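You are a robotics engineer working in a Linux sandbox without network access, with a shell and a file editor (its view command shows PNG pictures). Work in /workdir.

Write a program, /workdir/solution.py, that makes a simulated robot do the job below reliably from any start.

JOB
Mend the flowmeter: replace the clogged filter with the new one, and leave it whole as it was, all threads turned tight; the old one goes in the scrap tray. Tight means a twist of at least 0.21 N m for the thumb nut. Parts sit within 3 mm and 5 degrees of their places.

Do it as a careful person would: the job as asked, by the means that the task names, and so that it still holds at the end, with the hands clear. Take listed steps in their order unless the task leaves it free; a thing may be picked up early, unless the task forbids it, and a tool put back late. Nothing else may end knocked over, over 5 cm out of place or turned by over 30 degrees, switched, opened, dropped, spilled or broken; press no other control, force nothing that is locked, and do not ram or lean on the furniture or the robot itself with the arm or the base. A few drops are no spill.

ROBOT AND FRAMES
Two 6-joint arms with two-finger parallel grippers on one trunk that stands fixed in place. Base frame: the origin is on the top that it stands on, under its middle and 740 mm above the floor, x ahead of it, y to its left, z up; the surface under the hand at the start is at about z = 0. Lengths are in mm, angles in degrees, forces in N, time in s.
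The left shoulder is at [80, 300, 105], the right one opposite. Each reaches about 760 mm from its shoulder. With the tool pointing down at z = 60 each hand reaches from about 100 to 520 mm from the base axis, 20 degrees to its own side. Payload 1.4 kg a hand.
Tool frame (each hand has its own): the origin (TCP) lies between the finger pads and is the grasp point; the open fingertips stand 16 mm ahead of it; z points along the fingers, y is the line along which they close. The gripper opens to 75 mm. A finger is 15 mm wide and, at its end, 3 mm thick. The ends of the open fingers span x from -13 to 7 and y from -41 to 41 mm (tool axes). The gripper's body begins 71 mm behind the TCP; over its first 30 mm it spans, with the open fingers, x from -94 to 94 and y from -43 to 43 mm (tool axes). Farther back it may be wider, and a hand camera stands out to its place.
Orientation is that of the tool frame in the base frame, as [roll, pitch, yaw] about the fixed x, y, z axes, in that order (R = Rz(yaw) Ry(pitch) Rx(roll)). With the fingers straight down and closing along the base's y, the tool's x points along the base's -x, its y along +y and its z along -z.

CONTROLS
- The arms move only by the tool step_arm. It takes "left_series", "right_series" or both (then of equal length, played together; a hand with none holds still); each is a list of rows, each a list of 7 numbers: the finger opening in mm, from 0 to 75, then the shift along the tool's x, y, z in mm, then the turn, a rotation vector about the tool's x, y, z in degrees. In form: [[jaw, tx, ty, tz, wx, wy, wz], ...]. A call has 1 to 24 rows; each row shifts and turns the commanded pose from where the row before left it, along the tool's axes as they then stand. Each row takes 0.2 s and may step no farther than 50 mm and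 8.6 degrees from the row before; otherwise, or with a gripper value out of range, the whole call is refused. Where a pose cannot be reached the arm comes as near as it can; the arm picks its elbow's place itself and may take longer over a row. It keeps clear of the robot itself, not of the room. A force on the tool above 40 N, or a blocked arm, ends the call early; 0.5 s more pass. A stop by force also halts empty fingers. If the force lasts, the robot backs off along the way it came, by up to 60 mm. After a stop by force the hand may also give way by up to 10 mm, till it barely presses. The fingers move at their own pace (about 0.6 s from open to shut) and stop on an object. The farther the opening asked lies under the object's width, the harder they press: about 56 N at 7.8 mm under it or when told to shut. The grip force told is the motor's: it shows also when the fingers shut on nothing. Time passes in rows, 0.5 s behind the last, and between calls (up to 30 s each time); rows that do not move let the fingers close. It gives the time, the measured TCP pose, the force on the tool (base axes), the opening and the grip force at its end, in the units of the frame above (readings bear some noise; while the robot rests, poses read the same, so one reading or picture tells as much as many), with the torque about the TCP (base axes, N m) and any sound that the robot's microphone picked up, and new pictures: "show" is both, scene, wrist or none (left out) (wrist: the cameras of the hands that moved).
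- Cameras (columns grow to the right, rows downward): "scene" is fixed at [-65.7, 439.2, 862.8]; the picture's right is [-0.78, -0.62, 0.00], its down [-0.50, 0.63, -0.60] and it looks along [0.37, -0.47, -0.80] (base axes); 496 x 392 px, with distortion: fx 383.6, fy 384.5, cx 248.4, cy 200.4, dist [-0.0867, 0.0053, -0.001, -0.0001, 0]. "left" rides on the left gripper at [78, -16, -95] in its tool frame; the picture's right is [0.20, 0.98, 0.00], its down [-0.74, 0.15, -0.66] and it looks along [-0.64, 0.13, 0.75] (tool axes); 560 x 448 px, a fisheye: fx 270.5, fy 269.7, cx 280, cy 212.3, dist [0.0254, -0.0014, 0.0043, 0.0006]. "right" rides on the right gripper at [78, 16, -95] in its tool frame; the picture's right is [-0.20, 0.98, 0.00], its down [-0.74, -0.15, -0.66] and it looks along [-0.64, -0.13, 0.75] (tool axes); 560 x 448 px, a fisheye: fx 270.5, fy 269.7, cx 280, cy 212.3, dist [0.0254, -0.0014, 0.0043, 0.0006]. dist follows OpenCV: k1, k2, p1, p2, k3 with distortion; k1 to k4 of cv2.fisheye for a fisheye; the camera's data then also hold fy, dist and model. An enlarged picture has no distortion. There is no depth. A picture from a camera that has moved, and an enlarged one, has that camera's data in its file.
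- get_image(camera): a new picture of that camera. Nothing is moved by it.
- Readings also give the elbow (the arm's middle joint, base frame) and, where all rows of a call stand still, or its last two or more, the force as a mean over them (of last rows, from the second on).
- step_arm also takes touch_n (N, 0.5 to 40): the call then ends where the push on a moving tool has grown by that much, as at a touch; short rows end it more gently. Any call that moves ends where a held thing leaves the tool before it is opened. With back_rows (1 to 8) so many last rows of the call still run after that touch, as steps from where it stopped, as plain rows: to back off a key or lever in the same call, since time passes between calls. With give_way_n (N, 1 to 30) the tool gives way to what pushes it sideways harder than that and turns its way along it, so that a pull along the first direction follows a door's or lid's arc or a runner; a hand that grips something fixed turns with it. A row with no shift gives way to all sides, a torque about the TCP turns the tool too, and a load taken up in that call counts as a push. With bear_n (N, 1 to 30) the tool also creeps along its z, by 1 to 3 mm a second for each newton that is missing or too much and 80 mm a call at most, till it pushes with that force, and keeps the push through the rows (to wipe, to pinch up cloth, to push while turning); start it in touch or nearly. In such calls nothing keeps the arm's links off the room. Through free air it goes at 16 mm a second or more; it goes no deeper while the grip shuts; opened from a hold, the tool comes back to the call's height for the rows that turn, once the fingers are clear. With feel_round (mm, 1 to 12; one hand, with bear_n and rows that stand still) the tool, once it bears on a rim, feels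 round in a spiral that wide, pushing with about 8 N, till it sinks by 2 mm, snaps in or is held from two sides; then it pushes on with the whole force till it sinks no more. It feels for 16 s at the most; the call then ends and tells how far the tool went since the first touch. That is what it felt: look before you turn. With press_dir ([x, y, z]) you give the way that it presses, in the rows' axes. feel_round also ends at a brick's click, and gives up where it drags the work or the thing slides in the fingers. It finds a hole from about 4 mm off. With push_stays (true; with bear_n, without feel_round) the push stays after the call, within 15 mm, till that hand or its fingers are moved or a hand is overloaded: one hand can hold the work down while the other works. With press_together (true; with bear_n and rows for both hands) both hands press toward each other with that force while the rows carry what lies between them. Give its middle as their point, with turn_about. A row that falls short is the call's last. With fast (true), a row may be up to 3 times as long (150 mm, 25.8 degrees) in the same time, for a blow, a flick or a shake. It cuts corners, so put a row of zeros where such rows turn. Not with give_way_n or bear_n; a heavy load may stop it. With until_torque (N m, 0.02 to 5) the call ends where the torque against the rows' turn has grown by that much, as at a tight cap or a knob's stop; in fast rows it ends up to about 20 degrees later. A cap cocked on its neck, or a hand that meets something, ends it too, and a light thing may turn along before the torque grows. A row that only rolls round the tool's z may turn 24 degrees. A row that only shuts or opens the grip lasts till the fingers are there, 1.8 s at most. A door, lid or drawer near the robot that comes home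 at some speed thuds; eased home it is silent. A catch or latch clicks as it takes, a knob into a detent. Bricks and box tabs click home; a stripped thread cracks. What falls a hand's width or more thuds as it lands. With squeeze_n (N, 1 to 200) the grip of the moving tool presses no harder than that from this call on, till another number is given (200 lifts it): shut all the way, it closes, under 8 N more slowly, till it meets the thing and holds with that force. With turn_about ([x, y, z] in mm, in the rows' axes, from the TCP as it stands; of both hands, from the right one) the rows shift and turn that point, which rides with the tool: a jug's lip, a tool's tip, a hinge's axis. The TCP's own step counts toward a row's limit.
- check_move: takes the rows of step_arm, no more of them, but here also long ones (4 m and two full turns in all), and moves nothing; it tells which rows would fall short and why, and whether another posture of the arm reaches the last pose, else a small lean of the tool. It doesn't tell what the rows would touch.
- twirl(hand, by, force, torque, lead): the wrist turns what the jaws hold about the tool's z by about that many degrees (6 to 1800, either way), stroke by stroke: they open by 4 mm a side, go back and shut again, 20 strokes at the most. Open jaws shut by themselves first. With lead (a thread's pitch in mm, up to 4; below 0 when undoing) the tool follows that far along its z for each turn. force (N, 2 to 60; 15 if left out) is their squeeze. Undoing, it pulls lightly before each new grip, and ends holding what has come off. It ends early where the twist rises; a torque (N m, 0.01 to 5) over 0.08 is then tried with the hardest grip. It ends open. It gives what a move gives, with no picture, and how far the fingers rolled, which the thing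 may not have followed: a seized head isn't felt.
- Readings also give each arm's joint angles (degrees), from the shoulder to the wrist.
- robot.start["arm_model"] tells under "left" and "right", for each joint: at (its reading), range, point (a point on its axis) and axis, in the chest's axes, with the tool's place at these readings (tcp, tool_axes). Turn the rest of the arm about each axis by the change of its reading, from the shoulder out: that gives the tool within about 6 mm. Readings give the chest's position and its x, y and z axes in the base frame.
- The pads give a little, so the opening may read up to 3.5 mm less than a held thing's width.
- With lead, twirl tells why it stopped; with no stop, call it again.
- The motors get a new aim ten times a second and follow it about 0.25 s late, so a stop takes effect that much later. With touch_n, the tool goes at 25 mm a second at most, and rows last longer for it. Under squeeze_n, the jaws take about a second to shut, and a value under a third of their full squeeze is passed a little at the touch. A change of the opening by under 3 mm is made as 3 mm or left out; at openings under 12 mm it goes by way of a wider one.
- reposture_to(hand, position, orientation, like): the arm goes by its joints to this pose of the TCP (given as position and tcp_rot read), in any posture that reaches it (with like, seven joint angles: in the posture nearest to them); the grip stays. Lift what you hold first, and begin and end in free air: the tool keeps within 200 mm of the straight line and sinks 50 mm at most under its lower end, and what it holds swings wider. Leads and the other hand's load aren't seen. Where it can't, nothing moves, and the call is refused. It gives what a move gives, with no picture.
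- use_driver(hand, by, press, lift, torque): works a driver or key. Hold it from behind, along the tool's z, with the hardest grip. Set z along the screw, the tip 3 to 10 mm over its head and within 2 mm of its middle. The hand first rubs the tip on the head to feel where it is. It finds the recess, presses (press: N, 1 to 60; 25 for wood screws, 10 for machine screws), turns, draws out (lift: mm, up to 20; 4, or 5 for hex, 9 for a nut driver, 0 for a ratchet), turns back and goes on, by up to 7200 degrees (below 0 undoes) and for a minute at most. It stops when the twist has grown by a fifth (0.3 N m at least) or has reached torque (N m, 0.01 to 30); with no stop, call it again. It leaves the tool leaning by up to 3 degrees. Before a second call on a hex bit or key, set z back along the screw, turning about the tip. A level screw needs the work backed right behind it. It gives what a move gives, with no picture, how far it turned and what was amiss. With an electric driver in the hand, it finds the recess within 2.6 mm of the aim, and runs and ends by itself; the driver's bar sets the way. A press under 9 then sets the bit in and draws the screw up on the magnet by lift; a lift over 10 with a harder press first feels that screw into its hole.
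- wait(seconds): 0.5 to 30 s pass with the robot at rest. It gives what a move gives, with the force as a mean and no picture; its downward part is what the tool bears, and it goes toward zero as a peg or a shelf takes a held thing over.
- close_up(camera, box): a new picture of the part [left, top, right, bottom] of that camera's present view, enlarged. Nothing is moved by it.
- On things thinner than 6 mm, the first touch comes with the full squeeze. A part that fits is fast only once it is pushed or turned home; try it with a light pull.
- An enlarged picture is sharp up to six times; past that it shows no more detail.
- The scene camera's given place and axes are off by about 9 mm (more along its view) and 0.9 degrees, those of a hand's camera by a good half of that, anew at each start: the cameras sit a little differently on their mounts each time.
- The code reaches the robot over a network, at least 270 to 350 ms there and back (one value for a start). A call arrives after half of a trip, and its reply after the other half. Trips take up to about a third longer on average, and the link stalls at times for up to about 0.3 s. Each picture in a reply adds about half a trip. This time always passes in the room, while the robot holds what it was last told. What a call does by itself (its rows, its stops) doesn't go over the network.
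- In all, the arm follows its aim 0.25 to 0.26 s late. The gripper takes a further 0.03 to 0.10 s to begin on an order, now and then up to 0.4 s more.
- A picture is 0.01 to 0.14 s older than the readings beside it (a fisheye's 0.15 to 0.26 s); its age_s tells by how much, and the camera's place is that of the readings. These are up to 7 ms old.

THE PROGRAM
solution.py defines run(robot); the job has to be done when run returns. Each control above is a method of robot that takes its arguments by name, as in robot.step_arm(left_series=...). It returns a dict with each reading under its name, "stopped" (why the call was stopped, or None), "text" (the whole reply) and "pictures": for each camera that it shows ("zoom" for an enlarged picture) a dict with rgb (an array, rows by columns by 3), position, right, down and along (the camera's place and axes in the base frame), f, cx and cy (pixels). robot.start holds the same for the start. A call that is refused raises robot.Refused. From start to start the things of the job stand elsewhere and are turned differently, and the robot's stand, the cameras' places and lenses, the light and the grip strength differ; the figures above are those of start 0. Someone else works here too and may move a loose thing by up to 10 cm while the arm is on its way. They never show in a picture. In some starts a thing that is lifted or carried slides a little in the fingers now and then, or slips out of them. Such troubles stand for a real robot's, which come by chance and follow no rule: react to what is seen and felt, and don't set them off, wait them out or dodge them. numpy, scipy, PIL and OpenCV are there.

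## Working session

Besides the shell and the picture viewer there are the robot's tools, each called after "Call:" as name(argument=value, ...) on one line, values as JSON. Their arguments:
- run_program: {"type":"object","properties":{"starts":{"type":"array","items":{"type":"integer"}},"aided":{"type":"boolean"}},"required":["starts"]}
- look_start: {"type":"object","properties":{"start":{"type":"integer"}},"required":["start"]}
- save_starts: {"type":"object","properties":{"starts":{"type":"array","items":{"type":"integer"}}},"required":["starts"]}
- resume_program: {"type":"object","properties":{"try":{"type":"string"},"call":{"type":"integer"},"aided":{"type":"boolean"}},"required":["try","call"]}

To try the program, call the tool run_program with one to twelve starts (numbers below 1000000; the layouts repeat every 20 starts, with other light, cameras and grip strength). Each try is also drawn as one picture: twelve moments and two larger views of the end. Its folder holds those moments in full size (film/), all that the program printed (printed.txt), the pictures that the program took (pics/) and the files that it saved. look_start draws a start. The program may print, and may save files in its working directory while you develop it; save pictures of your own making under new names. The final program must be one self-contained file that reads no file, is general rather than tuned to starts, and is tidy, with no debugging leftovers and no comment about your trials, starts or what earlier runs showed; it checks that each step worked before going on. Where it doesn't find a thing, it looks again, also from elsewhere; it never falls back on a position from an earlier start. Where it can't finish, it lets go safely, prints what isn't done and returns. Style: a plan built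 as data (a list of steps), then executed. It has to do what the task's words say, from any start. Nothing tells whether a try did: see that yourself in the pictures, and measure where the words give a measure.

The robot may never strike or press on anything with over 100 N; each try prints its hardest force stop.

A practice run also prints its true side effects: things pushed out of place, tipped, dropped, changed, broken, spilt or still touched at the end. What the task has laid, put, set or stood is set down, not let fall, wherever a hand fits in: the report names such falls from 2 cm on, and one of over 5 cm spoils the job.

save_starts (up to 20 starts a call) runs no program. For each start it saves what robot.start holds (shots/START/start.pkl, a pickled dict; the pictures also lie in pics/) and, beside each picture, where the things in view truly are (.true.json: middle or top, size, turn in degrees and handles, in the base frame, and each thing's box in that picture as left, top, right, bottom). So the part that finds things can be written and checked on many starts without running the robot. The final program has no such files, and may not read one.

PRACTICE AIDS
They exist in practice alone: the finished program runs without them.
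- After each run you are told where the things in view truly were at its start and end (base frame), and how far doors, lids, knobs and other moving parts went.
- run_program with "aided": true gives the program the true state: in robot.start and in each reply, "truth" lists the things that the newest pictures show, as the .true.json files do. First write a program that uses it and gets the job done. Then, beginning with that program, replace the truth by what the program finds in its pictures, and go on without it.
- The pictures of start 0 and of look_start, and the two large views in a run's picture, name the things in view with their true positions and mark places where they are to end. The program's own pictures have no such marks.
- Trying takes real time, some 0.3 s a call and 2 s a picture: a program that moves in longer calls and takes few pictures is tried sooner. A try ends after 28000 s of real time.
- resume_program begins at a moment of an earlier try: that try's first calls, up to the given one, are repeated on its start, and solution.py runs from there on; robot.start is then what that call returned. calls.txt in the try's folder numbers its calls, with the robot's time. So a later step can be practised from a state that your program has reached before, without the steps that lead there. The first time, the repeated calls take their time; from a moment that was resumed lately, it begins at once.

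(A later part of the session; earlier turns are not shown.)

```bash
cd /workdir; cat src/5_place.py
```

```text
# ---------------------------------------------------------------- the workplace

SWINGS = np.arange(-120, 121, 5)  # headings of the tool, from the line between the arm's foot and the work
TILTS = range(-15, 51, 5)
HEADROOM = 15  # kept to all things on the way
CRUISE = 90  # kept to the table on long ways, since loose things may have been moved


class Workplace:
    """Knows where things are, looks for them, and moves the hands among them."""

    def __init__(self, robot):
        self.scene = Camera(robot, "scene")
        self.hands = [Hand(robot, side) for side in FOOT]
        self.hand = self.hands[0]  # the one at work
        self.posts = Part("robot", POSTS, frame())
        self.body = Part("flowmeter", BODY, frame(), fixed=True)
        self.nuts = [Part(f"thumb nut {k + 1}", NUT, frame([*stud, LUG_TOP]), fixed=True,
                          seat=(*stud, THREAD_TOP), entry=STUD_TOP - THREAD_TOP, grip_height=6.5, squeeze=45)
                     for k, stud in enumerate(STUDS)]
        self.nozzle = Part("inlet nozzle", NOZZLE, frame([0, 0, DISC_TOP]), fixed=True, period=120,
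                           seat=(0, 0, DISC_TOP), entry=52, keep_yaw=True, grip_height=50, squeeze=45)
        self.straightener = Part("flow straightener", STRAIGHTENER, frame([0, 0, 74]),
                                 seat=(0, 0, 74), entry=4, keep_yaw=True, grip_height=14)
        self.old_filter = Part("clogged filter", OLD_FILTER, frame([0, 0, 50]), seat=(0, 0, 50), entry=6, grip_height=12)
        self.new_filter = Part("new filter", NEW_FILTER, seat=(0, 0, 50), entry=6, grip_height=12)
        self.tray = Part("scrap tray", TRAY, period=180)
        self.parts = [self.posts, self.body, *self.nuts, self.nozzle, self.straightener,
                      self.old_filter, self.new_filter, self.tray]

    def standing(self, *but):
        return [part for part in self.parts if part.pose is not None and part not in (*but, self.hand.held)]

    def solids(self, *but):
        return [solid for part in self.standing(*but) for solid in part.placed()]

    def bodies(self, camera, *but):
        """What a camera has before it, as (solids, pose in the camera) pairs."""
        return camera.riders(*but) + [(self.solids(*but), camera.view)]

    # -- moving about

    def room(self, hand, tips, tilt, gap, solids, lifts=(0,)):
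        """For each swing, the room to spare (in mm and degrees) with the fingertips at a point and above it."""
        headings = hand.heading_to(tips) + SWINGS
        room = np.array([min(hand.margin(raised(reach_pose(tips, heading, tilt), lift)) for lift in lifts)
                         for heading in headings], float)
        room = np.minimum(room, length(tips[:2] - hand.foot[:2, 3]) - 165 + 0.2 * tips[2])
        points = apply(reach_pose([0, 0, 0], 0, tilt), hand_points(gap))
        near = [solid for solid in solids if solid.distance(np.asarray(tips)) < 170]
        if (room > 0).any():
            turned = np.array([points @ rz(heading).T for heading in headings[room > 0]])
            room[room > 0] = np.minimum(room[room > 0], clearance(turned + tips, near))
        return room

    def travel(self, goal):
        """Goes to a pose, no higher than it takes to clear everything on the way."""
        hand, solids = self.hand, self.solids()
        points = hand_points(hand.jaw)
        if hand.held:
            points = np.vstack([points, apply(hand.hold, hand.held.points)])
        ends = [hand.aim, goal]
        heights = [apply(pose, points)[:, 2].min() for pose in ends]
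        far = length(goal[:2, 3] - hand.aim[:2, 3]) > 70
        for height in np.arange(max(min(heights), CRUISE * far), 260, 8):
            way = hand.way(*(hand.eased(raised(pose, max(height - z, 0))) for pose, z in zip(ends, heights)))
            if all(clearance(apply(pose, points), solids) >= HEADROOM for pose in way):
                break
        if height > heights[0]:
            hand.rise(height - heights[0])
        hand.move(way[::-4][::-1] + [hand.eased(pose) for pose in line(way[-1], goal, 25)[:-1]] + [goal])

    def hover(self, inward):
        """Holds the hand high near its foot, facing so many degrees toward the other arm."""
        hand = self.hand
        heading = bearing(hand.foot[:, 0]) + inward * (-1 if hand.side == "left" else 1)
        self.travel(hand.eased(reach_pose(hand.foot[:3, 3] + [*polar(230, heading), 70], heading, 0)))

    def rest(self):
        self.hover(-60)

    def move_robot(self, motion, hands):
        """Corrects where the robot is thought to stand."""
        self.posts.pose = motion @ self.posts.pose
        for hand in hands:
            hand.anchor = motion @ hand.anchor

    def nearer_hand(self):
        return min(self.hands, key=lambda hand: length(hand.foot[:2, 3]) - 40 * (hand.side == "left"))

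    def usable_hands(self):
        return [self.hand] + [hand for hand in self.hands if hand is not self.hand and not self.hand.held]

    def switch(self, hand):
        if hand is not self.hand:
            self.rest()
            self.hand = hand

    def use(self, hand):
        """Makes this the working hand, and calibrates it the first time."""
        self.switch(hand)
        if hand.calibrated:
            return
        hand.grip(75)
        for inward in (-60, -30, 0):
            self.hover(inward)
            if hand.calibrate_mount():
                break
        else:
            raise Failed(f"the {hand.side} camera does not see its fingers")
        seen = 0
        for swing, back, height in ((0, 70, 175), (60, 60, 165), (-60, 60, 165), (0, 30, 150)):
            heading = hand.heading_to([0, 0]) + swing
            self.travel(hand.eased(reach_pose([*polar(-back, heading), height], heading, 0)))
            if self.look_at_meter():
                seen += 1
            elif not seen and (meter := self.spot_meter(hand)) is not None:
                hand.anchor = frame([*-(inverse(hand.view) @ meter)[:2, 3], 0]) @ hand.anchor
        if seen < 3:
            raise Failed(f"the {hand.side} camera does not see the meter")
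        hand.calibrated = True

    def allowed(self, pose):
        """Whether the working hand may take a pose, even if it comes a little nearer to the robot than planned."""
        toward = min((post.at - pose[:2, 3] for post in self.posts.placed()), key=length)
        return length(toward) > 260 or self.hand.allows(frame([*9 * unit(toward), -3]) @ pose)

    def best(self, options, enough):
        """Chooses a hand, and the choice of most worth among its (worth, poses, choice) options.

        The other hand is asked only if the working one offers less than `enough`.
        """
        @cache
        def ranked(hand, calibrated):
            return sorted(options(hand), key=lambda option: -option[0])

        def offer(hand):
            return max((option[0] for option in ranked(hand, hand.calibrated)), default=-np.inf)

        hands = self.usable_hands()
        for hand in hands if offer(self.hand) >= enough else sorted(hands, key=offer, reverse=True):
            if offer(hand) > -np.inf:
                self.use(hand)
                for _, poses, choice in ranked(hand, True)[:150]:
                    if all(self.allowed(pose) for pose in poses):
                        return choice
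        raise OutOfReach("neither hand can get there")

    # -- measuring

    def look_at_meter(self):
        """Corrects the hand's idea of where it is. Tells whether the meter was seen well."""
        hand, picture = self.hand, self.hand.picture()
        fixed = [part for part in self.parts if part.fixed]
        solids, others = [solid for part in fixed for solid in part.placed()], self.bodies(hand, *fixed)
        slopes = hand.slopes(hand.errors)
        for slack in (1, 4):
            doubt = slopes @ hand.doubt @ slopes.T + np.linalg.inv(spread(slack, 0.3 * slack))
            search = 2.5 * np.sqrt(np.trace(doubt[:3, :3]) / 3) * picture.focal[0] / length(hand.view[:3, 3])
            found = fit(picture, solids, hand.view, others, np.linalg.inv(2 * doubt), np.clip(search, 6, 50))
            if search > 12:
                found = fit(picture, solids, found.pose, others, np.linalg.inv(2 * doubt), 8)
            if found.share > 0.62:
                hand.correct(found)
                return True
        return False

    def sight(self, part, camera, guess, doubt=3, yaws=(0,)):
        """Measures a standing part that may be within about `doubt` mm of a guess, and turned by one of some yaws."""
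        middle = apply(guess, [0, 0, part.height / 2])
        picture = camera.picture(middle, part.radius + part.height / 2 + 3 * doubt)
        search = min(2.5 * doubt * picture.focal[0] / length(apply(camera.view, middle)), 60)
        others, known = self.bodies(camera, part), spread([doubt, doubt, 3], [1, 1, doubt])
        found = max((fit(picture, part.solids, camera.view @ guess @ frame(axes=rz(yaw)), others, known, search)
                     for yaw in yaws), key=lambda found: found.merit)
        if found.share > 0.58 and found.count > 30:
            part.pose = level(inverse(camera.view) @ found.pose)
            return True
        return False

    def check_hold(self):
        """Measures how the held part sits in the fingers."""
        hand, part = self.hand, self.hand.held
        picture = hand.picture(apply(hand.pose @ hand.hold, [0, 0, part.height / 2]), part.radius + part.height / 2 + 10)
        axes = np.kron(np.eye(2), hand.hold[:3, :3])
        known, found = axes.T @ spread([3, 0.7, 3], [1, 4, 1]) @ axes, Fit(None)
        for slid in (0, 6, 12, -6):
            if found.share < 0.7:
                guess = hand.mount @ hand.hold @ frame([0, 0, -slid])
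                found = max(found, fit(picture, part.solids, guess, self.bodies(hand, part), known, 30),
                            key=lambda found: found.merit)
        if found.share > 0.5:
            hand.hold = inverse(hand.mount) @ found.pose
        return found.share > 0.5

    def visible(self, part, hand, pose):
        """How many points of a part's outline a hand's camera would see from a pose."""
        view = hand.mount @ inverse(pose)
        return len(Outline(hand.lens, part.solids, view @ part.pose, [(self.solids(part), view)]).points)

    def inspect(self, part):
        """Looks at a part from close by, and from other sides if it is not where it should be."""
        tried = []

        def views(hand):
            tips, solids = apply(part.pose, [0, 0, part.height + max(30, 0.8 * part.radius)]), self.solids()
            for tilt in (-5, 10, 25, 40, 55):
                for swing in SWINGS[::4][self.room(hand, tips, tilt, hand.jaw, solids)[::4] > 3]:
                    pose = reach_pose(tips, hand.heading_to(tips) + swing, tilt)
                    if all(abs(swing - other) > 45 for other in tried):
                        effort = abs(hand.solve(pose) - hand.angles).max() / 200 + abs(tilt - 15) / 100
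                        yield np.log(self.visible(part, hand, pose) + 1) - effort, [pose], (pose, swing)

        for _ in range(3):
            try:
                pose, swing = self.best(views, 1)
            except OutOfReach:
                return False
            self.travel(pose)
            if length(pose[:2, 3]) < 120:
                self.look_at_meter()
            if self.sight(part, self.hand, part.pose):
                return True
            tried = [] if self.spot(part, self.hand) else tried + [swing]
        return False

    # -- searching

    def viewpoints(self):
        """The cameras to search with, each brought to a new place in turn."""
        self.rest()
        yield self.scene
        for hand in self.usable_hands():
            for inward in (45, 0, -45):
                self.switch(hand)
                self.hover(inward)
                yield hand
                yield self.scene

    def spot(self, part, camera):
        """Searches a camera's whole view for a part."""
        yaw = 0 if part.pose is None else bearing(part.pose[:, 0])
        yaws = np.arange(-part.period / 2, part.period / 2 + 1, 15)
        ground = [other for other in (self.body, self.nozzle, self.tray) if other in self.standing(part)]
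        allowed = np.all([length(GRID - other.pose[:2, 3]) > other.width / 2 for other in self.standing(part)
                          if other.seat and other not in ground], 0)
        ground = [solid for other in ground for solid in other.placed()]
        for guess in likely_poses(camera.picture(), camera.view, part.solids, yaw + yaws, ground, allowed):
            if self.sight(part, camera, frame(guess[:3, 3], rz(yaw)), 10, yaws):
                part.pose[2, 3] = guess[2, 3]
                return True
        return False

    def locate(self, part):
        """Measures a part from close by, after a search if it is not where it was."""
        if not self.inspect(part) and not any(self.spot(part, camera) and self.inspect(part) for camera in self.viewpoints()):
            raise Failed(f"the {part.name} is not to be seen")

    def spot_meter(self, camera):
        """Searches a camera's whole view for the meter. Returns its pose in the camera's frame, if it is there."""
        solids = [solid for part in self.parts if part.fixed for solid in part.placed()]
        for guess in likely_poses(camera.picture(), camera.view, solids, range(0, 90, 15)):
            picture, known = camera.picture(apply(guess, [0, 0, 50]), 170), spread([15, 15, 8], [1, 1, 8])
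            search = min(20 * picture.focal[0] / length(apply(camera.view, guess[:3, 3])), 40)
            found = max((fit(picture, solids, camera.view @ guess @ frame(axes=rz(quarter)), camera.riders(), known, search)
                         for quarter in range(0, 360, 90)), key=lambda found: found.merit)
            if found.share > 0.62:
                return found.pose
        return None

    def free_spot(self, part):
        """A bare place on the table for a part, within easy reach and on the robot's side of the meter if it can be."""
        away = apply(inverse(self.nearer_hand().foot), TABLE)[..., :2]
        beyond = away[..., 0] - inverse(self.nearer_hand().foot)[0, 3]
        cost = length(GRID) + abs(length(away) - 320) / 2 + 3 * np.maximum(beyond, 0)
        need, bare = max(part.radius + 25, 80), np.zeros(cost.shape, bool)
        handy = np.min([solid.distance(TABLE) for solid in self.solids(part)], 0) > need
        handy &= (abs(length(away) - 345) < 125) & (away[..., 0] > 80)
        for looks, camera in enumerate(self.viewpoints()):
            bare |= camera.picture().hues(apply(camera.view, TABLE)) == GREEN
            free = handy & (distance_transform_edt(binary_closing(bare, np.ones((3, 3)))) * CELL > need - 10)
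            if free.any() and cost[free].min() < cost[handy].min() + 40 * (looks + 1):
                return frame(TABLE[free][cost[free].argmin()])
        raise Failed(f"there is no free place for the {part.name}")
```

```bash
cd /workdir; cat src/6_job.py src/7_plan.py; cat dev/w.py; cat dev/sol_go.py
```

```text
# ---------------------------------------------------------------- the job

NUDGES = [(0, 0, 0), (0, 0, 0), (0.8, 0.8, 1.5), (-0.8, -0.8, -1.5)]  # x, y, yaw
TIGHT = 0.32  # N m beyond the arm's own friction, with a reserve over the 0.21 N m asked for
BACKLASH = 8  # of each stroke, lost in the soft joints


class Job(Workplace):
    # -- carrying

    def let_go(self, part):
        hand = self.hand
        hand.held = None
        hand.grip(min(part.width + 12, 75))
        hand.rise(part.height - part.grip_height + HEADROOM + 4)

    def take(self, part, goal, entry, keep_yaw):
        """Lifts a part in a grip that also suits its goal. Returns the goal, turned to suit the grip."""
        gap, yaw = min(part.width + 12, 75), bearing(goal[:, 0]) - bearing(part.pose[:, 0])
        lift = 10 + max(part.seat[2] + part.entry - part.pose[2, 3], 0) * part.over_seat
        ends = [(apply(pose, [0, 0, part.grip_height]), up) for pose, up in ((part.pose, lift), (goal, entry + 10))]

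        def grips(hand):
            solids = self.solids(part)
            before, after = (hand.heading_to(tips) + SWINGS for tips, _ in ends)
            for tilt in TILTS:
                taking, giving = (self.room(hand, tips, tilt, gap, solids, (0, up)) for tips, up in ends)
                least = np.minimum(taking[:, None], giving)
                worth = np.minimum(least, 8) - (abs(SWINGS)[:, None] + abs(SWINGS)) / 90 - abs(tilt - 15) / 15
                worth[(least < 1.5) | keep_yaw & (abs(wrapped(after - before[:, None] - yaw)) > 2.6)] = -np.inf
                for i, j in enumerate(worth.argmax(1)):
                    if worth[i, j] > -np.inf and (i % 3 == 0 or worth[i, j] == worth.max()):
                        poses = [reach_pose(tips, heading, tilt) for (tips, _), heading in zip(ends, (before[i], after[j]))]
                        yield worth[i, j], poses, (tilt, before[i], after[j])

        tilt, before, after = self.best(grips, 2)
        hand = self.hand
        hand.grip(gap)
        self.travel(hand.eased(raised(reach_pose(ends[0][0], before, tilt), part.height - part.grip_height + HEADROOM + 2)))
        if length(part.pose[:2, 3]) < 120:
            self.look_at_meter()
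        if not self.sight(part, hand, part.pose) and self.visible(part, hand, hand.pose) > 40:
            raise Failed(f"the {part.name} is no longer where it was")
        pose = reach_pose(apply(part.pose, [0, 0, part.grip_height]), before, tilt)
        hand.ease_down(pose)
        hand.grip(0, part.squeeze)
        if abs(hand.sense("finger_gap") - part.width + 1.5) > 3.5:
            raise Failed(f"the fingers did not close on the {part.name}")
        hold, height = inverse(hand.pose) @ part.pose, hand.pose[2, 3]
        hold[1, 3] = 0
        hand.slide(raised(pose, 11), 4)
        if hand.pose[2, 3] < height + 2.5:
            hand.slide(pose)
            raise Failed(f"the {part.name} does not come off")
        part.fixed, hand.held, hand.hold, hand.origin = False, part, hold, part.pose
        for step in np.linspace(11, lift + 3, int(lift / 15) + 2)[1:]:
            hand.slide(raised(pose, step), 5, learn=0.7)
        return goal if keep_yaw else frame(goal[:3, 3], rz(bearing(part.pose[:, 0]) + after - before))

    def press_down(self, pose, height):
        """Goes on down with a light push until the tool stops. Returns its height over a pose."""
        hand, last = self.hand, np.inf
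        while last - height > 2 and height > -6:
            hand.slide(raised(pose, height - (7 if height > 3 else 5)), 3)
            last, height = height, hand.pose[2, 3] - pose[2, 3]
        return height

    def put(self, goal, entry):
        """Sets the held part down at its goal; where it meets a rim, it is lifted and tried again."""
        hand, part = self.hand, self.hand.held
        self.check_hold()
        self.travel(hand.eased(raised(goal @ inverse(hand.hold), entry + HEADROOM + 2)))
        lag = hand.lag
        for x, y, yaw in NUDGES:
            if length(goal[:2, 3]) < 120:
                self.look_at_meter()
            self.check_hold()
            pose = goal @ frame([x, y, 0], rz(yaw)) @ inverse(hand.hold)
            hand.ease_down(raised(pose, entry + 4))
            height = self.press_down(pose, entry + 4)
            if height < (2 if entry else 4):
                hand.slide(raised(pose, height - 1))
                part.pose = level(hand.pose @ hand.hold)
                return self.let_go(part)
            hand.lag = lag
            hand.slide(raised(pose, entry + HEADROOM + 8), 5)
        raise Failed(f"the {part.name} does not go down to its place")

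    def lies_at(self, part, goal, within):
        """Looks whether a part is at a place; if it is not, finds out where it is."""
        if length(goal[:2, 3]) < 120 and length(self.hand.pose[:2, 3]) < 150:
            self.look_at_meter()
        if not (self.sight(part, self.hand, part.pose) and part.is_at(goal[:3, 3], within)):
            self.locate(part)
        return part.is_at(goal[:3, 3], within)

    def check_place(self, part, goal, within):
        if not self.lies_at(part, goal, within):
            raise Failed(f"the {part.name} is not in its place")

    def set_aside(self, part, goal):
        self.put(self.take(part, goal, 0, False), 0)
        self.check_place(part, goal, 8)

    def park(self, nut):
        if nut.over_seat or not self.lies_at(nut, nut.bay, 8):
            self.set_aside(nut, nut.bay)

    def clear_meter(self):
        """Makes sure that the nuts that wait on the meter are out of the way."""
        for nut in self.nuts:
            if length(nut.pose[:2, 3]) < 120:
                self.park(nut)

    def take_off(self, part):
        goal = self.free_spot(part)
        self.locate(part)
        if length(part.pose[:2, 3]) < 150:
            self.clear_meter()
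            self.set_aside(part, goal)

    def install(self, part):
        """Lets a part down into its seat. If no hand reaches both ends, it is handed over by way of the table."""
        goal = frame(part.seat)
        self.locate(part)
        if not part.is_at(part.seat):
            try:
                turned = self.take(part, goal, part.entry, part.keep_yaw)
            except OutOfReach:
                self.set_aside(part, self.free_spot(part))
                turned = self.take(part, goal, part.entry, part.keep_yaw)
            self.put(turned, part.entry)
            self.check_place(part, goal, 2.5)

    def stack(self, part, below=None):
        """Fits a part into the meter, once the one below it is seen in its place."""
        if not part.is_at(part.seat):
            if below:
                self.install(below)
            self.clear_meter()
        self.install(part)
        if part is self.nozzle:
            part.pose, part.fixed = frame(part.seat), True

    def scrap(self, part):
        self.locate(self.tray)
        self.locate(part)
        if not self.in_tray(part):
            self.clear_meter()
            goal = self.take(part, raised(self.tray.pose, TRAY_FLOOR), 40, False)
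            self.locate(self.tray)
            self.put(frame([*self.tray.pose[:2, 3], TRAY_FLOOR], goal[:3, :3]), 0)
            self.locate(self.tray)
            self.locate(part)
        if not self.in_tray(part):
            raise Failed(f"the {part.name} is not in the tray")

    def in_tray(self, part):
        return (abs(apply(inverse(self.tray.pose), part.pose[:3, 3])) < [52, 37, 12]).all()

    # -- threads

    def take_stance(self, nut, direction):
        """Puts the open fingers round a nut where they have the longest stroke. Returns that stroke."""
        nut.fixed, nut.pose[:2, 3] = False, nut.seat[:2]
        tips = apply(nut.pose, [0, 0, nut.grip_height])
        low = np.r_[tips[:2], LUG_TOP + nut.grip_height]

        def strokes(hand):
            for tilt in TILTS:
                free = self.room(hand, low, tilt, nut.width + 8, self.solids(nut), (0, 20)) > 3
                bounds = np.flatnonzero(np.diff(np.r_[0, free, 0])).reshape(-1, 2) - [0, 1]
                for first, last in hand.heading_to(tips) + SWINGS[bounds]:
                    spare = max(last - first - 160, 0) / 2
                    if last - first >= 25:
                        worth = last - first - 2 * spare - abs(tilt - 20) / 10 + 5 * min(tilt, 0)
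                        headings = np.linspace(first + spare, last - spare, 5)[::direction]
                        yield worth, [reach_pose(low, heading, tilt) for heading in headings], (tilt, *headings[[0, -1]])

        tilt, start, end = self.best(strokes, 60)
        hand, pose = self.hand, reach_pose(tips, start, tilt)
        hand.grip(nut.width + 10)
        self.travel(hand.eased(raised(pose, 32)))
        self.look_at_meter()
        hand.ease_down(pose)
        return tilt, start, end

    def arc(self, nut, tilt, start, end, step):
        """The poses of the hand as it swings round a nut."""
        tips = apply(nut.pose, [0, 0, nut.grip_height])
        return [reach_pose(tips, heading, tilt) for heading in np.linspace(start, end, int(abs(end - start) / step) + 2)[1:]]

    def swing_back(self, nut, stance):
        """Lets go of a nut in mid-stroke and returns to the stroke's start."""
        hand, (tilt, start, end) = self.hand, stance
        heading = (start + end) / 2 + wrapped(bearing(hand.pose[:, 1]) - 90 - (start + end) / 2)
        hand.slide(reach_pose(apply(nut.pose, [0, 0, nut.grip_height]), heading, tilt))
        hand.grip(nut.width + 8)
        hand.move(self.arc(nut, tilt, heading, start, 15))

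    def spin(self, nut, stance, turns, squeeze):
        """Turns a nut along its thread, stroke by stroke. On the way down it ends where the fingers slip."""
        hand, (tilt, start, end) = self.hand, stance
        shut, opened, gain = nut.width - 10, nut.width + 8, (abs(end - start) - BACKLASH) / 360
        for _ in range(int(np.ceil(turns / gain))):
            here = hand.command - hand.lag
            nut.pose[2, 3] = np.clip(nut.pose[2, 3] + PITCH * gain * np.sign(end - start), LUG_TOP, THREAD_TOP)
            forth = hand.rows(self.arc(nut, tilt, start, end, 22), shut, 60, 25)
            there = forth[-1][1]
            back = hand.rows(self.arc(nut, tilt, end, start, 22), opened, 60, 25, there)
            stopped = hand.play([(shut, here), *forth, (shut, there), (opened, there), *back], 0.2, fast=True, squeeze_n=squeeze)
            if stopped and SLIPPED not in stopped:
                raise Failed(f"the {hand.side} arm was stopped: {stopped}")
            if stopped:
                self.swing_back(nut, stance)
                if end < start:
                    return

    def tighten(self, nut, stance):
        """Makes one slow stroke with a hard grip. Tells whether the nut held against it."""
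        hand, (tilt, start, end) = self.hand, stance
        heading, twists = start - 8, [0]
        hand.move(self.arc(nut, tilt, start, heading, 4), learn=0)
        friction = max(hand.sense("torque")[2], 0)
        hand.grip(0, 50)
        while not (tight := max(twists) > 1.6 * TIGHT or np.sum(np.array(twists) > TIGHT) > 2) and heading > end:
            heading, last = heading - (7 if twists[-1] < 0.12 else 4), heading
            hand.move(self.arc(nut, tilt, last, heading, 8), learn=0)
            twists.append(hand.sense("torque")[2] - friction)
        self.swing_back(nut, stance)
        return tight

    def remove_nut(self, nut):
        nut.fixed, nut.bay = False, frame([*polar(68, bearing(nut.seat) + 60), DISC_TOP])
        if length(nut.bay[:2, 3] - self.nearer_hand().foot[:2, 3]) < 175:
            nut.bay = self.free_spot(nut)
        self.locate(nut)
        if nut.over_seat:
            self.spin(nut, self.take_stance(nut, 1), (THREAD_TOP - nut.pose[2, 3]) / PITCH + 0.8, 60)
            self.let_go(nut)
            self.locate(nut)
        self.park(nut)

    def screw_on(self, nut):
        self.locate(nut)
        if not nut.over_seat:
            self.install(nut)
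        stance = self.take_stance(nut, -1)
        self.spin(nut, stance, (nut.pose[2, 3] - LUG_TOP) / PITCH + 0.6, 25)
        tight = any(self.tighten(nut, stance) for _ in range(3))
        self.let_go(nut)
        self.check_place(nut, frame([*nut.seat[:2], LUG_TOP]), 2)
        if not tight:
            raise Failed(f"the {nut.name} is not tight yet")
        nut.pose, nut.fixed = frame([*nut.seat[:2], LUG_TOP]), True

    # -- beginning and end

    def raise_hands(self):
        for self.hand in self.hands:
            self.hand.rise(max(180 - self.hand.pose[2, 3], 0))
            self.hand.synchronise()
            self.rest()

    def find_meter(self):
        """Moves the world frame to the meter."""
        for camera in self.viewpoints():
            if (seen := self.spot_meter(camera)) is not None:
                meter = level(inverse(camera.view) @ seen)
                meter[2, 3] = 0
                self.scene.mount = seen if camera is self.scene else self.scene.mount @ meter
                return self.move_robot(inverse(meter), self.hands)
        raise Failed("the flowmeter is not to be seen")

    def find(self, part):
        if not any(self.spot(part, camera) for camera in self.viewpoints()):
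            raise Failed(f"the {part.name} is not to be seen")

    def calibrate(self):
        hand = self.nearer_hand()
        self.use(hand)
        shift = hand.foot[:2, 3] - apply(self.posts.pose, FOOT[hand.side])[:2]
        self.move_robot(frame([*shift, 0]), self.usable_hands()[1:])

    def recover(self, trouble):
        """Empties the hand and gets it clear after a step has failed."""
        hand, part = self.hand, self.hand.held
        if isinstance(trouble, Lost):
            part.pose, hand.held = level(hand.pose @ hand.hold), None
            part.pose[2, 3] = from_above(self.solids(part), part.pose[None, :2, 3])[0][0]
        elif part:
            return self.put(hand.origin, part.entry * (length(hand.origin[:2, 3] - part.seat[:2]) < 6))
        elif hand.sense("grasp_force") > 5:
            hand.grip(min(hand.sense("finger_gap") + 12, 75))
        hand.rise(40)
        hand.synchronise()
        hand.grip(75)

    def drop_out(self):
        """Sets down what the hand still holds, straight below it."""
        hand = self.hand
        hand.play(hand.rows(line(hand.aim, raised(hand.aim, -(hand.pose @ hand.hold)[2, 3] - 5)), hand.jaw), touch_n=6)
        self.let_go(hand.held)


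# ---------------------------------------------------------------- the plan

ATTEMPTS = 4


def plan(job):
    """The steps, each as (what it does, action, its arguments...)."""
    return [("raise the hands", job.raise_hands),
            ("find the flowmeter", job.find_meter),
            ("calibrate the nearer arm", job.calibrate),
            *((f"find the {part.name}", job.find, part) for part in (job.new_filter, job.tray)),
            *((f"take off {nut.name}", job.remove_nut, nut) for nut in job.nuts),
            *((f"take off the {part.name}", job.take_off, part) for part in (job.nozzle, job.straightener)),
            ("put the clogged filter in the scrap tray", job.scrap, job.old_filter),
            ("fit the new filter", job.stack, job.new_filter),
            ("fit the flow straightener", job.stack, job.straightener, job.new_filter),
            ("fit the inlet nozzle", job.stack, job.nozzle, job.straightener),
            *((f"screw {nut.name} on tight", job.screw_on, nut) for nut in job.nuts),
            ("take the hand away", job.rest)]


def attempt(job, action, *arguments):
    """Runs an action. Returns what went wrong, if anything did."""
    try:
        action(*arguments)
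    except (Failed, job.scene.robot.Refused) as trouble:
        print(f"Trouble: {trouble}")
        return trouble
    return None


def execute(job, steps):
    """Runs the steps in order, each until it has worked. Returns those that are not done."""
    for index, (_, *step) in enumerate(steps):
        for _ in range(ATTEMPTS):
            trouble = attempt(job, *step)
            if trouble is None:
                break
            for _ in range(2):
                trouble = trouble and attempt(job, job.recover, trouble)
            if job.hand.held:
                attempt(job, job.drop_out)
        else:
            attempt(job, job.rest)
            return steps[index:]
    return []


def run(robot):
    job = Job(robot)
    undone = execute(job, plan(job))
    print("Not done: " + "; ".join(step[0] for step in undone) if undone else "The flowmeter is mended.")
# dev wrapper: logging, truth, state saving
import sys,pickle,time,functools
import main as M
from main import *
np.set_printoptions(precision=1,suppress=True,linewidth=200)
T00=time.time(); LOG=[]; OUT=open('trace.txt','w'); S=dict(calls=0,t=0,truth={},job=None,meter=None,depth=0)
def say(*a): print('%6.1f'%S['t'],' '*S['depth'],*a,file=OUT,flush=True)
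class Spy:
    def __init__(s,robot): s.r=robot; s.start=robot.start; s.Refused=robot.Refused
    def __getattr__(s,n):
        f=getattr(s.r,n)
        def g(**kw):
            r=f(**kw); S['calls']+=1; S['t']=r.get('time_s',S['t'])
            if r.get('truth'): S['now']=r['truth']
            if r.get('stopped') or 'out of reach' in r['text']: say('!!',n,r['stopped'],[l for l in r['text'].split('\n') if not l.startswith(('right_','left_','chest','time'))])
            elif 'sound' in r['text'] or 'heard' in r['text']: say('!!',[l for l in r['text'].split('\n') if not l.startswith(('right_','left_','chest','time'))])
            return r
        return g
def truth(part):
    if S['meter'] is None or 'now' not in S: return None
    L=[t for t in S['now'] if part.name.startswith(t['name']) and 'centre' in t]
    if not L: return None
    return L
def versus(part,pose):
    L=truth(part)
    if not L: return ''
    c=apply(pose,[17 if 'nozzle' in part.name else 0,0,part.solids[0].top/2 if hasattr(part.solids[0],'top') else 20])
    t=min(L,key=lambda t:length(np.array(t['centre'])-S['meter']-c))
    return 'err%s yaw %s tilt %s'%(c-(np.array(t['centre'])-S['meter']),t['yaw']+90,t['tilt'])
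_fit=M.fit
def fit(picture,solids,guess,others,known,search):
    r=_fit(picture,solids,guess,others,known,search)
    LOG.append(dict(t=S['t'],pic={**picture.__dict__,'rgb':cv2.imencode('.jpg',picture.rgb.astype(np.uint8),[1,95])[1]},solids=solids,guess=guess,others=others,known=known,search=search,fit=r,who=sys._getframe(1).f_code.co_name))
    S['fit']='#%d share %.2f n %d'%(len(LOG)-1,r.share,r.count); return r
M.fit=fit
def hook(cls,name,after=None):
    f=getattr(cls,name)
    def g(self,*a,**k):
        if not after: say(name,*[x.name for x in a if isinstance(x,Part)]); S['depth']+=1
        S['fit']=''; old=self.hand.pose if cls is Job else None
        try: r=f(self,*a,**k)
        except Exception as e: say('EXC',name,repr(e)); raise
        finally:
            if not after: S['depth']-=1
        o=after and after(self,r,old,*a)
        if o: say(name,*o)
        return r
    setattr(cls,name,g)
def d6(T): v=untwist(T); return np.r_[v[:3],np.degrees(v[3:])]
hook(Job,'look_at_meter',lambda j,r,old:(r,S['fit'],d6(inverse(old)@j.hand.pose)))
hook(Job,'sight',lambda j,r,old,p,c,*a:(p.name,c.name,r,S['fit'],*((p.pose[:3,3],'%.1f'%bearing(p.pose[:,0]),versus(p,p.pose)) if r else ())))
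hook(Job,'check_hold',lambda j,r,old,*a:(r,S['fit'],(j.hand.pose@j.hand.hold)[:3,3],'lean %.1f'%lean(j.hand.pose@j.hand.hold),'yaw %.1f'%bearing((j.hand.pose@j.hand.hold)[:,0]),'hold',j.hand.hold[:3,3],versus(j.hand.held,j.hand.pose@j.hand.hold)))
hook(Job,'best',lambda j,r,old,*a:(j.hand.side,np.hstack([x for x in r if np.ndim(x)<2])))
hook(Job,'spot_meter',lambda j,r,old,c:(c.name,r is not None,S['fit']))
hook(Job,'move_robot',lambda j,r,old,*a:(inverse(j.posts.pose)[:3,3],'%.1f'%bearing(inverse(j.posts.pose)[:,0]),S['meter']))
hook(Hand,'allows',lambda h,r,old,*a:('no',) if not r else None)
hook(Job,'free_spot',lambda j,r,old,*a:(r[:3,3],))
hook(Job,'travel',lambda j,r,old,g,*a:(j.hand.side,apply(g,FINGERTIPS),'off',j.hand.pose[:3,3]-g[:3,3],'lag',j.hand.lag))
hook(Hand,'ease_down',lambda h,r,old,p,*a:(apply(p,FINGERTIPS),'off',h.pose[:3,3]-p[:3,3]))
hook(Hand,'slide',lambda h,r,old,p,*a:(apply(p,FINGERTIPS),'off',h.pose[:3,3]-p[:3,3],'F',h.sense('wrist_force')) if sys._getframe(2).f_code.co_name!='ease_down' else None)
hook(Hand,'move',lambda h,r,old,p,*a:('tz',h.sense('torque')[2],'gap',h.sense('finger_gap'),'yawlag %.1f'%wrapped(bearing(h.pose[:,1])-bearing(p[-1][:,1])),'off',h.pose[:3,3]-p[-1][:3,3],'F',h.sense('wrist_force')) if sys._getframe(2).f_code.co_name=='tighten' else None)
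hook(Hand,'grip',lambda h,r,old,*a:(a,h.sense('finger_gap'),h.sense('grasp_force')))
hook(Hand,'synchronise',lambda h,r,old,*a:(h.lag,))
hook(Hand,'calibrate_mount',lambda h,r,old,*a:(r,S['fit']))
for n in 'locate use take_stance spin take put let_go tighten spot recover drop_out lies_at swing_back'.split(): hook(Job,n)
def cams(job): return job.hands+[job.scene]
def mark(job,tag):
    rb=job.scene.robot
    for h in cams(job): h.robot=None
    pickle.dump((job,S['calls'],S['meter'],tag),open(f"state_{S['calls']}.pkl",'wb'))
    for h in cams(job): h.robot=rb
    say('== MARK',tag,'call',S['calls'],'rt %.0f'%(time.time()-T00))
def finish(): pickle.dump(LOG,open('fits.pkl','wb'))
def go(robot,resume=None,last=None,extra=None):
    rb=Spy(robot); first=0
    if resume:
        job,S['calls'],S['meter'],(first,_)=pickle.load(open(f'/workdir/runs/{resume[0]}/state_{resume[1]}.pkl','rb'))
        for h in cams(job): h.robot=rb
    else:
        tr={t['name']:t for t in robot.start.get('truth') or []}
        if 'inlet nozzle' in tr: S['meter']=((np.array(tr['inlet nozzle']['centre'])-[17,0,93])/10).round()*10
        job=Job(rb)
    try:
        steps=plan(job)
        for i in range(first,last or len(steps)):
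            mark(job,(i,steps[i][0]))
            if execute(job,steps[i:i+1]): print('NOT DONE',steps[i][0]); break
        else: mark(job,(last,'end')); print('done t=%.0f'%S['t'])
        if extra: extra(job)
    finally: finish()
    return job
PICS=[]
def shot(job,tag,around=None,radius=60):
    h=job.hand; p=h.picture(around,radius)
    PICS.append(dict(tag=tag,pic={**p.__dict__,'rgb':p.rgb.astype(np.uint8)},view=h.view,mount=h.mount,gap=h.sense('finger_gap'),truth=S.get('now'),meter=S['meter'],hold=h.hold)); pickle.dump(PICS,open('shots.pkl','wb'))
def tour(job,tag,at,radius,views=((0,10,45),(60,25,35),(-60,25,35),(0,40,20))):
    h=job.hand; at=np.array(at,float)
    for swing,tilt,up in views:
        job.travel(h.eased(reach_pose(at+[0,0,up+radius/2],h.heading_to(at)+swing,tilt)))
        if length(at[:2])<120: job.look_at_meter()
        shot(job,tag,at,radius)
import sys; sys.path.insert(0,'/workdir/dev')
from w import *
def run(robot): go(robot)
```

```bash
cd /workdir; ls runs | tail -30; python3 - <<'E'
import re,glob,numpy as np
for d in sorted(glob.glob('runs/025_*')):
    L=[]
    for l in open(d+'/trace.txt'):
        m=re.search(r'travel .* lag \[(.*?)\]',l)
        if m: L.append([float(x) for x in m.group(1).split()])
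    L=np.array(L); print(d,len(L),np.abs(L).max(0),np.percentile(np.abs(L),95,axis=0))
E
cat dev/mock.py
```

```text
020_start7
021_start1
021_start18
021_start5
021_start7
022_start7
023_start20
023_start21
023_start25
023_start27
023_start31
023_start32
023_start34
023_start35
024_start27
025_start22
025_start23
025_start24
025_start26
025_start27
025_start28
025_start29
025_start30
025_start33
025_start34
025_start35
025_start36
026_start35
027_start29
028_start29
runs/025_start22 73 [1.2 1.7 2.5 1.9 1.3 1. ] [1.1  1.04 1.48 1.6  0.84 0.8 ]
runs/025_start23 77 [1.1 0.9 2.5 2.2 1.9 1.3] [0.92 0.52 1.46 1.7  1.5  0.6 ]
runs/025_start24 82 [0.5 0.9 1.7 2.6 0.8 0.5] [0.3   0.6   1.3   1.945 0.59  0.3  ]
runs/025_start26 87 [1.2 2.2 3.4 3.8 1.6 1.5] [1.   1.4  2.41 1.84 0.6  1.07]
runs/025_start27 70 [0.5 0.8 2.4 1.7 0.7 0.7] [0.4   0.5   1.555 1.155 0.5   0.5  ]
runs/025_start28 84 [0.9 2.  3.7 2.4 0.4 1. ] [0.6  1.1  2.67 1.6  0.3  0.7 ]
runs/025_start29 100 [ 0.7  7.6 17.1  8.9  1.4  2.7] [0.6   1.905 3.925 3.935 0.5   0.7  ]
runs/025_start30 91 [0.7 0.7 1.1 2.2 0.5 0.5] [0.55 0.6  0.95 1.8  0.4  0.4 ]
runs/025_start33 81 [0.6 1.3 2.2 1.7 0.9 0.6] [0.5 1.1 1.5 0.9 0.7 0.6]
runs/025_start34 73 [0.4 0.5 1.2 0.8 0.4 0.7] [0.34 0.4  0.8  0.8  0.2  0.5 ]
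runs/025_start35 60 [0.8 0.8 1.2 1.3 0.4 0.7] [0.5   0.7   0.805 0.8   0.2   0.5  ]
runs/025_start36 80 [1.  1.2 2.8 1.9 0.5 1.2] [0.8   0.51  1.4   1.605 0.305 0.905]
# kinematic mock: python3 dev/mock.py layouts seed  (seed>0: loose things get moved)
import os; os.environ['OMP_NUM_THREADS']=os.environ['OPENBLAS_NUM_THREADS']='1'
import traceback,sys,pickle,json,glob,time; sys.path.insert(0,'/workdir/dev')
import main as M
from main import *
cv2.setNumThreads(1); np.set_printoptions(precision=0,suppress=True,linewidth=200)
class Ref(Exception): pass
class Robot:
    Refused=Ref
    def __init__(s,n):
        s.start=pickle.load(open(f'/workdir/shots/{n}/start.pkl','rb')); s.r=dict(s.start); s.t=0; s.worst={}; s.job=None; s.step=''
        s.T={k:frame(s.r[k+'_position'],Rotation.from_euler('xyz',s.r[k+'_tcp_rot'],True).as_matrix()) for k in FOOT}
        s.things={}
        for f in glob.glob(f'/workdir/shots/{n}/pics/*.true.json'):
            d=json.load(open(f)); s.things.update({t['name']:t for t in (d if isinstance(d,list) else d['things'])})
        s.meter=((np.array(s.things['inlet nozzle']['centre'])-[17,0,93])/10).round()*10
        s.tall={}
        for k in ('leaflet','carton','calculator','notebook'):
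            if k in s.things:
                t=s.things[k]; a,b,c=np.array(t['size'])/2
                P=box((-a,a),(-b,b),[0])+(box((-a,a),(30,40),[2*c]) if k=='leaflet' else box((-a,a),(-b,b),[2*c]))
                s.tall[k]=Block(P,UNKNOWN).moved(frame([*(t['centre']-s.meter)[:2],0],rz(t['yaw'])))
    def note(s,k,v):
        if v<s.worst.get(k,(1e9,))[0]: s.worst[k]=(round(v),s.step,'/'.join(f.name for f in traceback.extract_stack() if f.name in 'inspect take put take_stance spin tighten hover use'.split()))
    def step_arm(s,**kw):
        k='left' if 'left_series' in kw else 'right'; s.r=dict(s.r,text='',stopped=None); j=s.job; h=j.hands[k!='left']
        for row in kw[k+'_series']:
            f=3 if kw.get('fast') else 1
            if length(np.array(row[1:4]))>50*f or length(np.array(row[4:]))>8.6*f: raise Ref(f'row too long {row}')
            s.T[k]=s.T[k]@frame(row[1:4],turn(np.radians(row[4:]))); s.t+=.2
            q=backward(frame(-FOOT[k])@s.T[k]); s.note('limit',min(*(q-JOINT_LOW),*(JOINT_HIGH-q)))
            cam=rz(-q[0])@apply(forward(q),HAND_CAMERA); tip=apply(forward(q),FINGERTIPS)
            s.note('self',min(length(cam-[0,0,min(cam[2],-30)])-112,length(tip[:2])-160+.5*(tip[2]+105)))
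            if j.truth:
                P=frame(-s.meter)@s.T[k]; pts=apply(P,hand_points(row[0]))
                if h.held: pts=np.vstack([pts,apply(P@h.hold,h.held.points)])
                A=rz(q[0]); p=FOOT[k]-s.meter+A[:,0]*20; J=[p]
                for a,l in zip(q[1:4],([0,0,UPPER_ARM],FOREARM,[0,0,WRIST])): A=A@ry(a); p=p+A@l; J.append(p)
                J.append(apply(P,[-44,0,-90])); arm=np.vstack([np.linspace(a,b,8) for a,b in zip(J,J[1:])])
                for n,b in s.tall.items(): s.note(n[:4],b.distance(pts).min()); s.note(n[:4]+'A',b.distance(arm).min()-40)
                s.note('pole',length(arm[:,:2]+s.meter[:2]).min()-65)
        gap=row[0]
        if h.held: gap=h.held.width-1.5
        elif gap<19: gap=min(j.parts[2:-1],key=lambda p:length(j.truth[p][:3,3]+[0,0,p.grip_height]-apply(h.pose,FINGERTIPS))).width-1.5
        s.t+=1; s.r.update({k+'_finger_gap':gap,k+'_position':s.T[k][:3,3],k+'_tcp_rot':Rotation.from_matrix(s.T[k][:3,:3]).as_euler('xyz',True),k+'_torque':[0,0,.6*(row[0]==0)]}); return s.r
    def check_move(s,**kw): return dict(text='')
    def reposture_to(s,**kw): return s.r
class FakePic:
    def __init__(s,j): s.j=j
    def hues(s,p):
        j=s.j; S=[x.moved(j.truth[q]) for q in j.truth for x in q.solids]+list(j.rb.tall.values())
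        W=TABLE+j.rb.meter
        return np.where((np.min([x.distance(TABLE) for x in S],0)>0)&(W[...,0]>-30)&(abs(W[...,1])<680),GREEN,METAL)
class J(Job):
    truth=None
    def look_at_meter(s): return True
    def check_hold(s): return True
    def find_meter(s):
        rb=s.rb; m=frame(rb.meter); s.scene.mount=s.scene.mount@m; s.posts.pose=inverse(m)
        for h in s.hands: h.anchor=inverse(m)@h.anchor
        s.truth={p:p.pose.copy() for p in s.parts if p.pose is not None}
        for p in (s.new_filter,s.tray): t=rb.things[p.name]; s.truth[p]=frame([*(t['centre']-rb.meter)[:2],0],rz(t['yaw']))
        return True
    def seen(s,part,camera):
        v=camera.view; return len(Outline(camera.lens,part.solids,v@s.truth[part],s.bodies(camera,part)).points)
    def sight(s,part,camera,guess,doubt=3,yaws=0):
        if length(guess[:3,3]-s.truth[part][:3,3])<9 and s.seen(part,camera)>14: part.pose=s.truth[part].copy(); return True
        return False
    def spot(s,part,camera):
        if camera is s.scene or s.seen(part,camera)>14: part.pose=s.truth[part].copy(); return True
    def press_down(s,pose,h): s.hand.slide(pose); return 0
    def let_go(s,part): s.truth[part]=part.pose.copy(); Job.let_go(s,part)
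    def spin(s,nut,st,turns,sq): Job.spin(s,nut,st,.1,sq); nut.pose[2,3]=70 if sq>40 else 62; s.rb.note('stroke',abs(st[1]-st[2]))
    def free_spot(s,p): r=Job.free_spot(s,p); s.log.append('%s@%s'%(p.name[-6:],r[:2,3]+s.rb.meter[:2])); return r
    def take(s,p,*a): r=Job.take(s,p,*a); s.log.append(s.hand.side[0].upper()); return r
Hand.calibrate_mount=lambda h:True
def shove(j,p,rng):
    for _ in range(50):
        P=frame([*polar(rng.uniform(50,100),rng.uniform(0,360)),0])@j.truth[p]@frame(axes=rz(rng.uniform(-20,20))); P[2,3]=0
        S=[x.moved(j.truth[q]) for q in j.truth if q is not p for x in q.solids]+list(j.rb.tall.values())
        pts=apply(P,p.points); pts=np.vstack([pts,(pts+P[:3,3])/2])
        if min(x.distance(pts).min() for x in S)>12 and P[0,3]+j.rb.meter[0]>60: j.truth[p]=P; j.log.append('%s->%s'%(p.name[-6:],P[:2,3]+j.rb.meter[:2])); return
def one(n,seed):
    rb=Robot(n); j=rb.job=J(rb); j.rb=rb; j.log=[]; rng=np.random.default_rng(seed*100+n); t0=time.time()
    for h in j.hands: h.errors[:]=0
    Camera.picture=lambda c,*a:FakePic(j)
    for i,st in enumerate(plan(j)):
        rb.step=i
        if seed:
            p={10:j.tray,11:j.new_filter,12:j.straightener,13:j.nozzle,15:j.nuts[1]}.get(i)
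            if p: shove(j,p,rng)
        if execute(j,[st]): print('NOT DONE',st[0]); break
    print(n,'t%d rt%d'%(rb.t,time.time()-t0),' '.join(j.log),{k:v for k,v in rb.worst.items() if v[0]<{'limit':1,'self':3,'stroke':70}.get(k,25)},flush=True)
if __name__=='__main__':
    for n in eval(sys.argv[1]): one(n,int(sys.argv[2]))
```

```bash
cd /workdir; ls runs/026_start35 runs/024_start27; grep -rh "fall short" runs/026_start35/*.txt runs/024_start27/*.txt runs/025_start27/trace.txt runs/025_start35/trace.txt 2>/dev/null | cut -c1-600 | head -12; tail -30 runs/025_start27/trace.txt | cut -c1-420; cat solution.py | head -60
```

```text
runs/024_start27:
calls.txt
cm.pkl
film
film.png
pics
printed.txt
solution.py
trace.txt

runs/026_start35:
calls.txt
cm.pkl
film
film.png
pics
printed.txt
solution.py
trace.txt
1049.4    look_at_meter True #270 share 0.91 n 152 [-0.2 -0.3 -0.2  0.  -0.   0. ]
1049.4    sight thumb nut 2 right True #271 share 0.91 n 159 [-68.2  -0.5  55.9] 44.9 err[-0.2 -0.5 -0.2] yaw 49.0 tilt 0
1049.4  lies_at thumb nut 3
1049.4   look_at_meter True #272 share 0.92 n 157 [-0.  -0.  -0.1  0.  -0.   0. ]
1049.4   sight thumb nut 3 right True #273 share 0.89 n 130 [ 34.9 -59.4  56. ] 36.5 err[-0.1  0.6 -0.1] yaw 244.0 tilt 0
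1049.4  locate new filter
1049.4   use
1049.4   allows no
1049.4   allows no
1049.4   allows no
1049.4   allows no
1049.4   allows no
1049.4   best right [20]
1058.0   travel right [-193.7  241.1   57.4] off [ 0.7 -0.9  6.1] lag [ 0.1  0.   0.3 -0.3 -0.2 -0.2]
1058.0   sight new filter right True #274 share 0.92 n 218 [-195.5  240.2    0. ] 0.0 err[-8.5 -2.8 -0.4] yaw -73.0 tilt 0
1058.0  take new filter
1058.0   use
1058.0   best right [25.  81.1 47.2]
1061.3   grip (60,) 59.9 0.1
1063.8   travel right [-195.5  240.2   44.2] off [-0.1  0.6  1.1] lag [ 0.1  0.2  0.1 -0.1  0.1  0.1]
1063.8   sight new filter right True #275 share 0.93 n 237 [-193.5  240.4    0.1] 0.0 err[-6.5 -2.6 -0.3] yaw -73.0 tilt 0
1065.7   !! step_arm None ['right hand out of reach, approached as far as the arm can: row 1 (row 1: the arm would meet the other arm; short by 4.0 mm and 0.0 degrees)', "right joints allow a turn about the tool's z of: [120.0, 0.0]"]
1065.7   EXC move Failed('the right arm was stopped: out of reach')
1065.7   EXC slide Failed('the right arm was stopped: out of reach')
1065.7   EXC ease_down Failed('the right arm was stopped: out of reach')
1065.7   EXC take Failed('the right arm was stopped: out of reach')
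1065.7  recover
1068.2   synchronise [ 0.2 -0.1  0.   0.1 -0.1 -0.1]
1069.5   grip (75,) 75.1 0.0
1080.3  travel right [-161.5 -499.8  173.1] off [ 0.9  2.2 -2.3] lag [ 0.  -0.2  0.3  0.  -0.   0.1]
import sys; sys.path.insert(0,'/workdir/dev')
from w import *
_p=Hand.play
def play(h,steps,learn=0.0,**o):
    r=_p(h,steps,learn,**o)
    say('   play n=%d'%len(steps),'cmd',h.command,'got',np.array(h.sense('joint angles')),'lag',h.lag,h.sense('wrist_force'))
    return r
Hand.play=play
class Stop(Exception): pass
def run(robot):
    rec=Job.recover; n=[0]
    def recover(j,t):
        n[0]+=1
        if n[0]>1: raise Stop()
        rec(j,t)
    Job.recover=recover
    try: go(robot,resume=('025_start29',691),last=15)
    except Stop: pass
```

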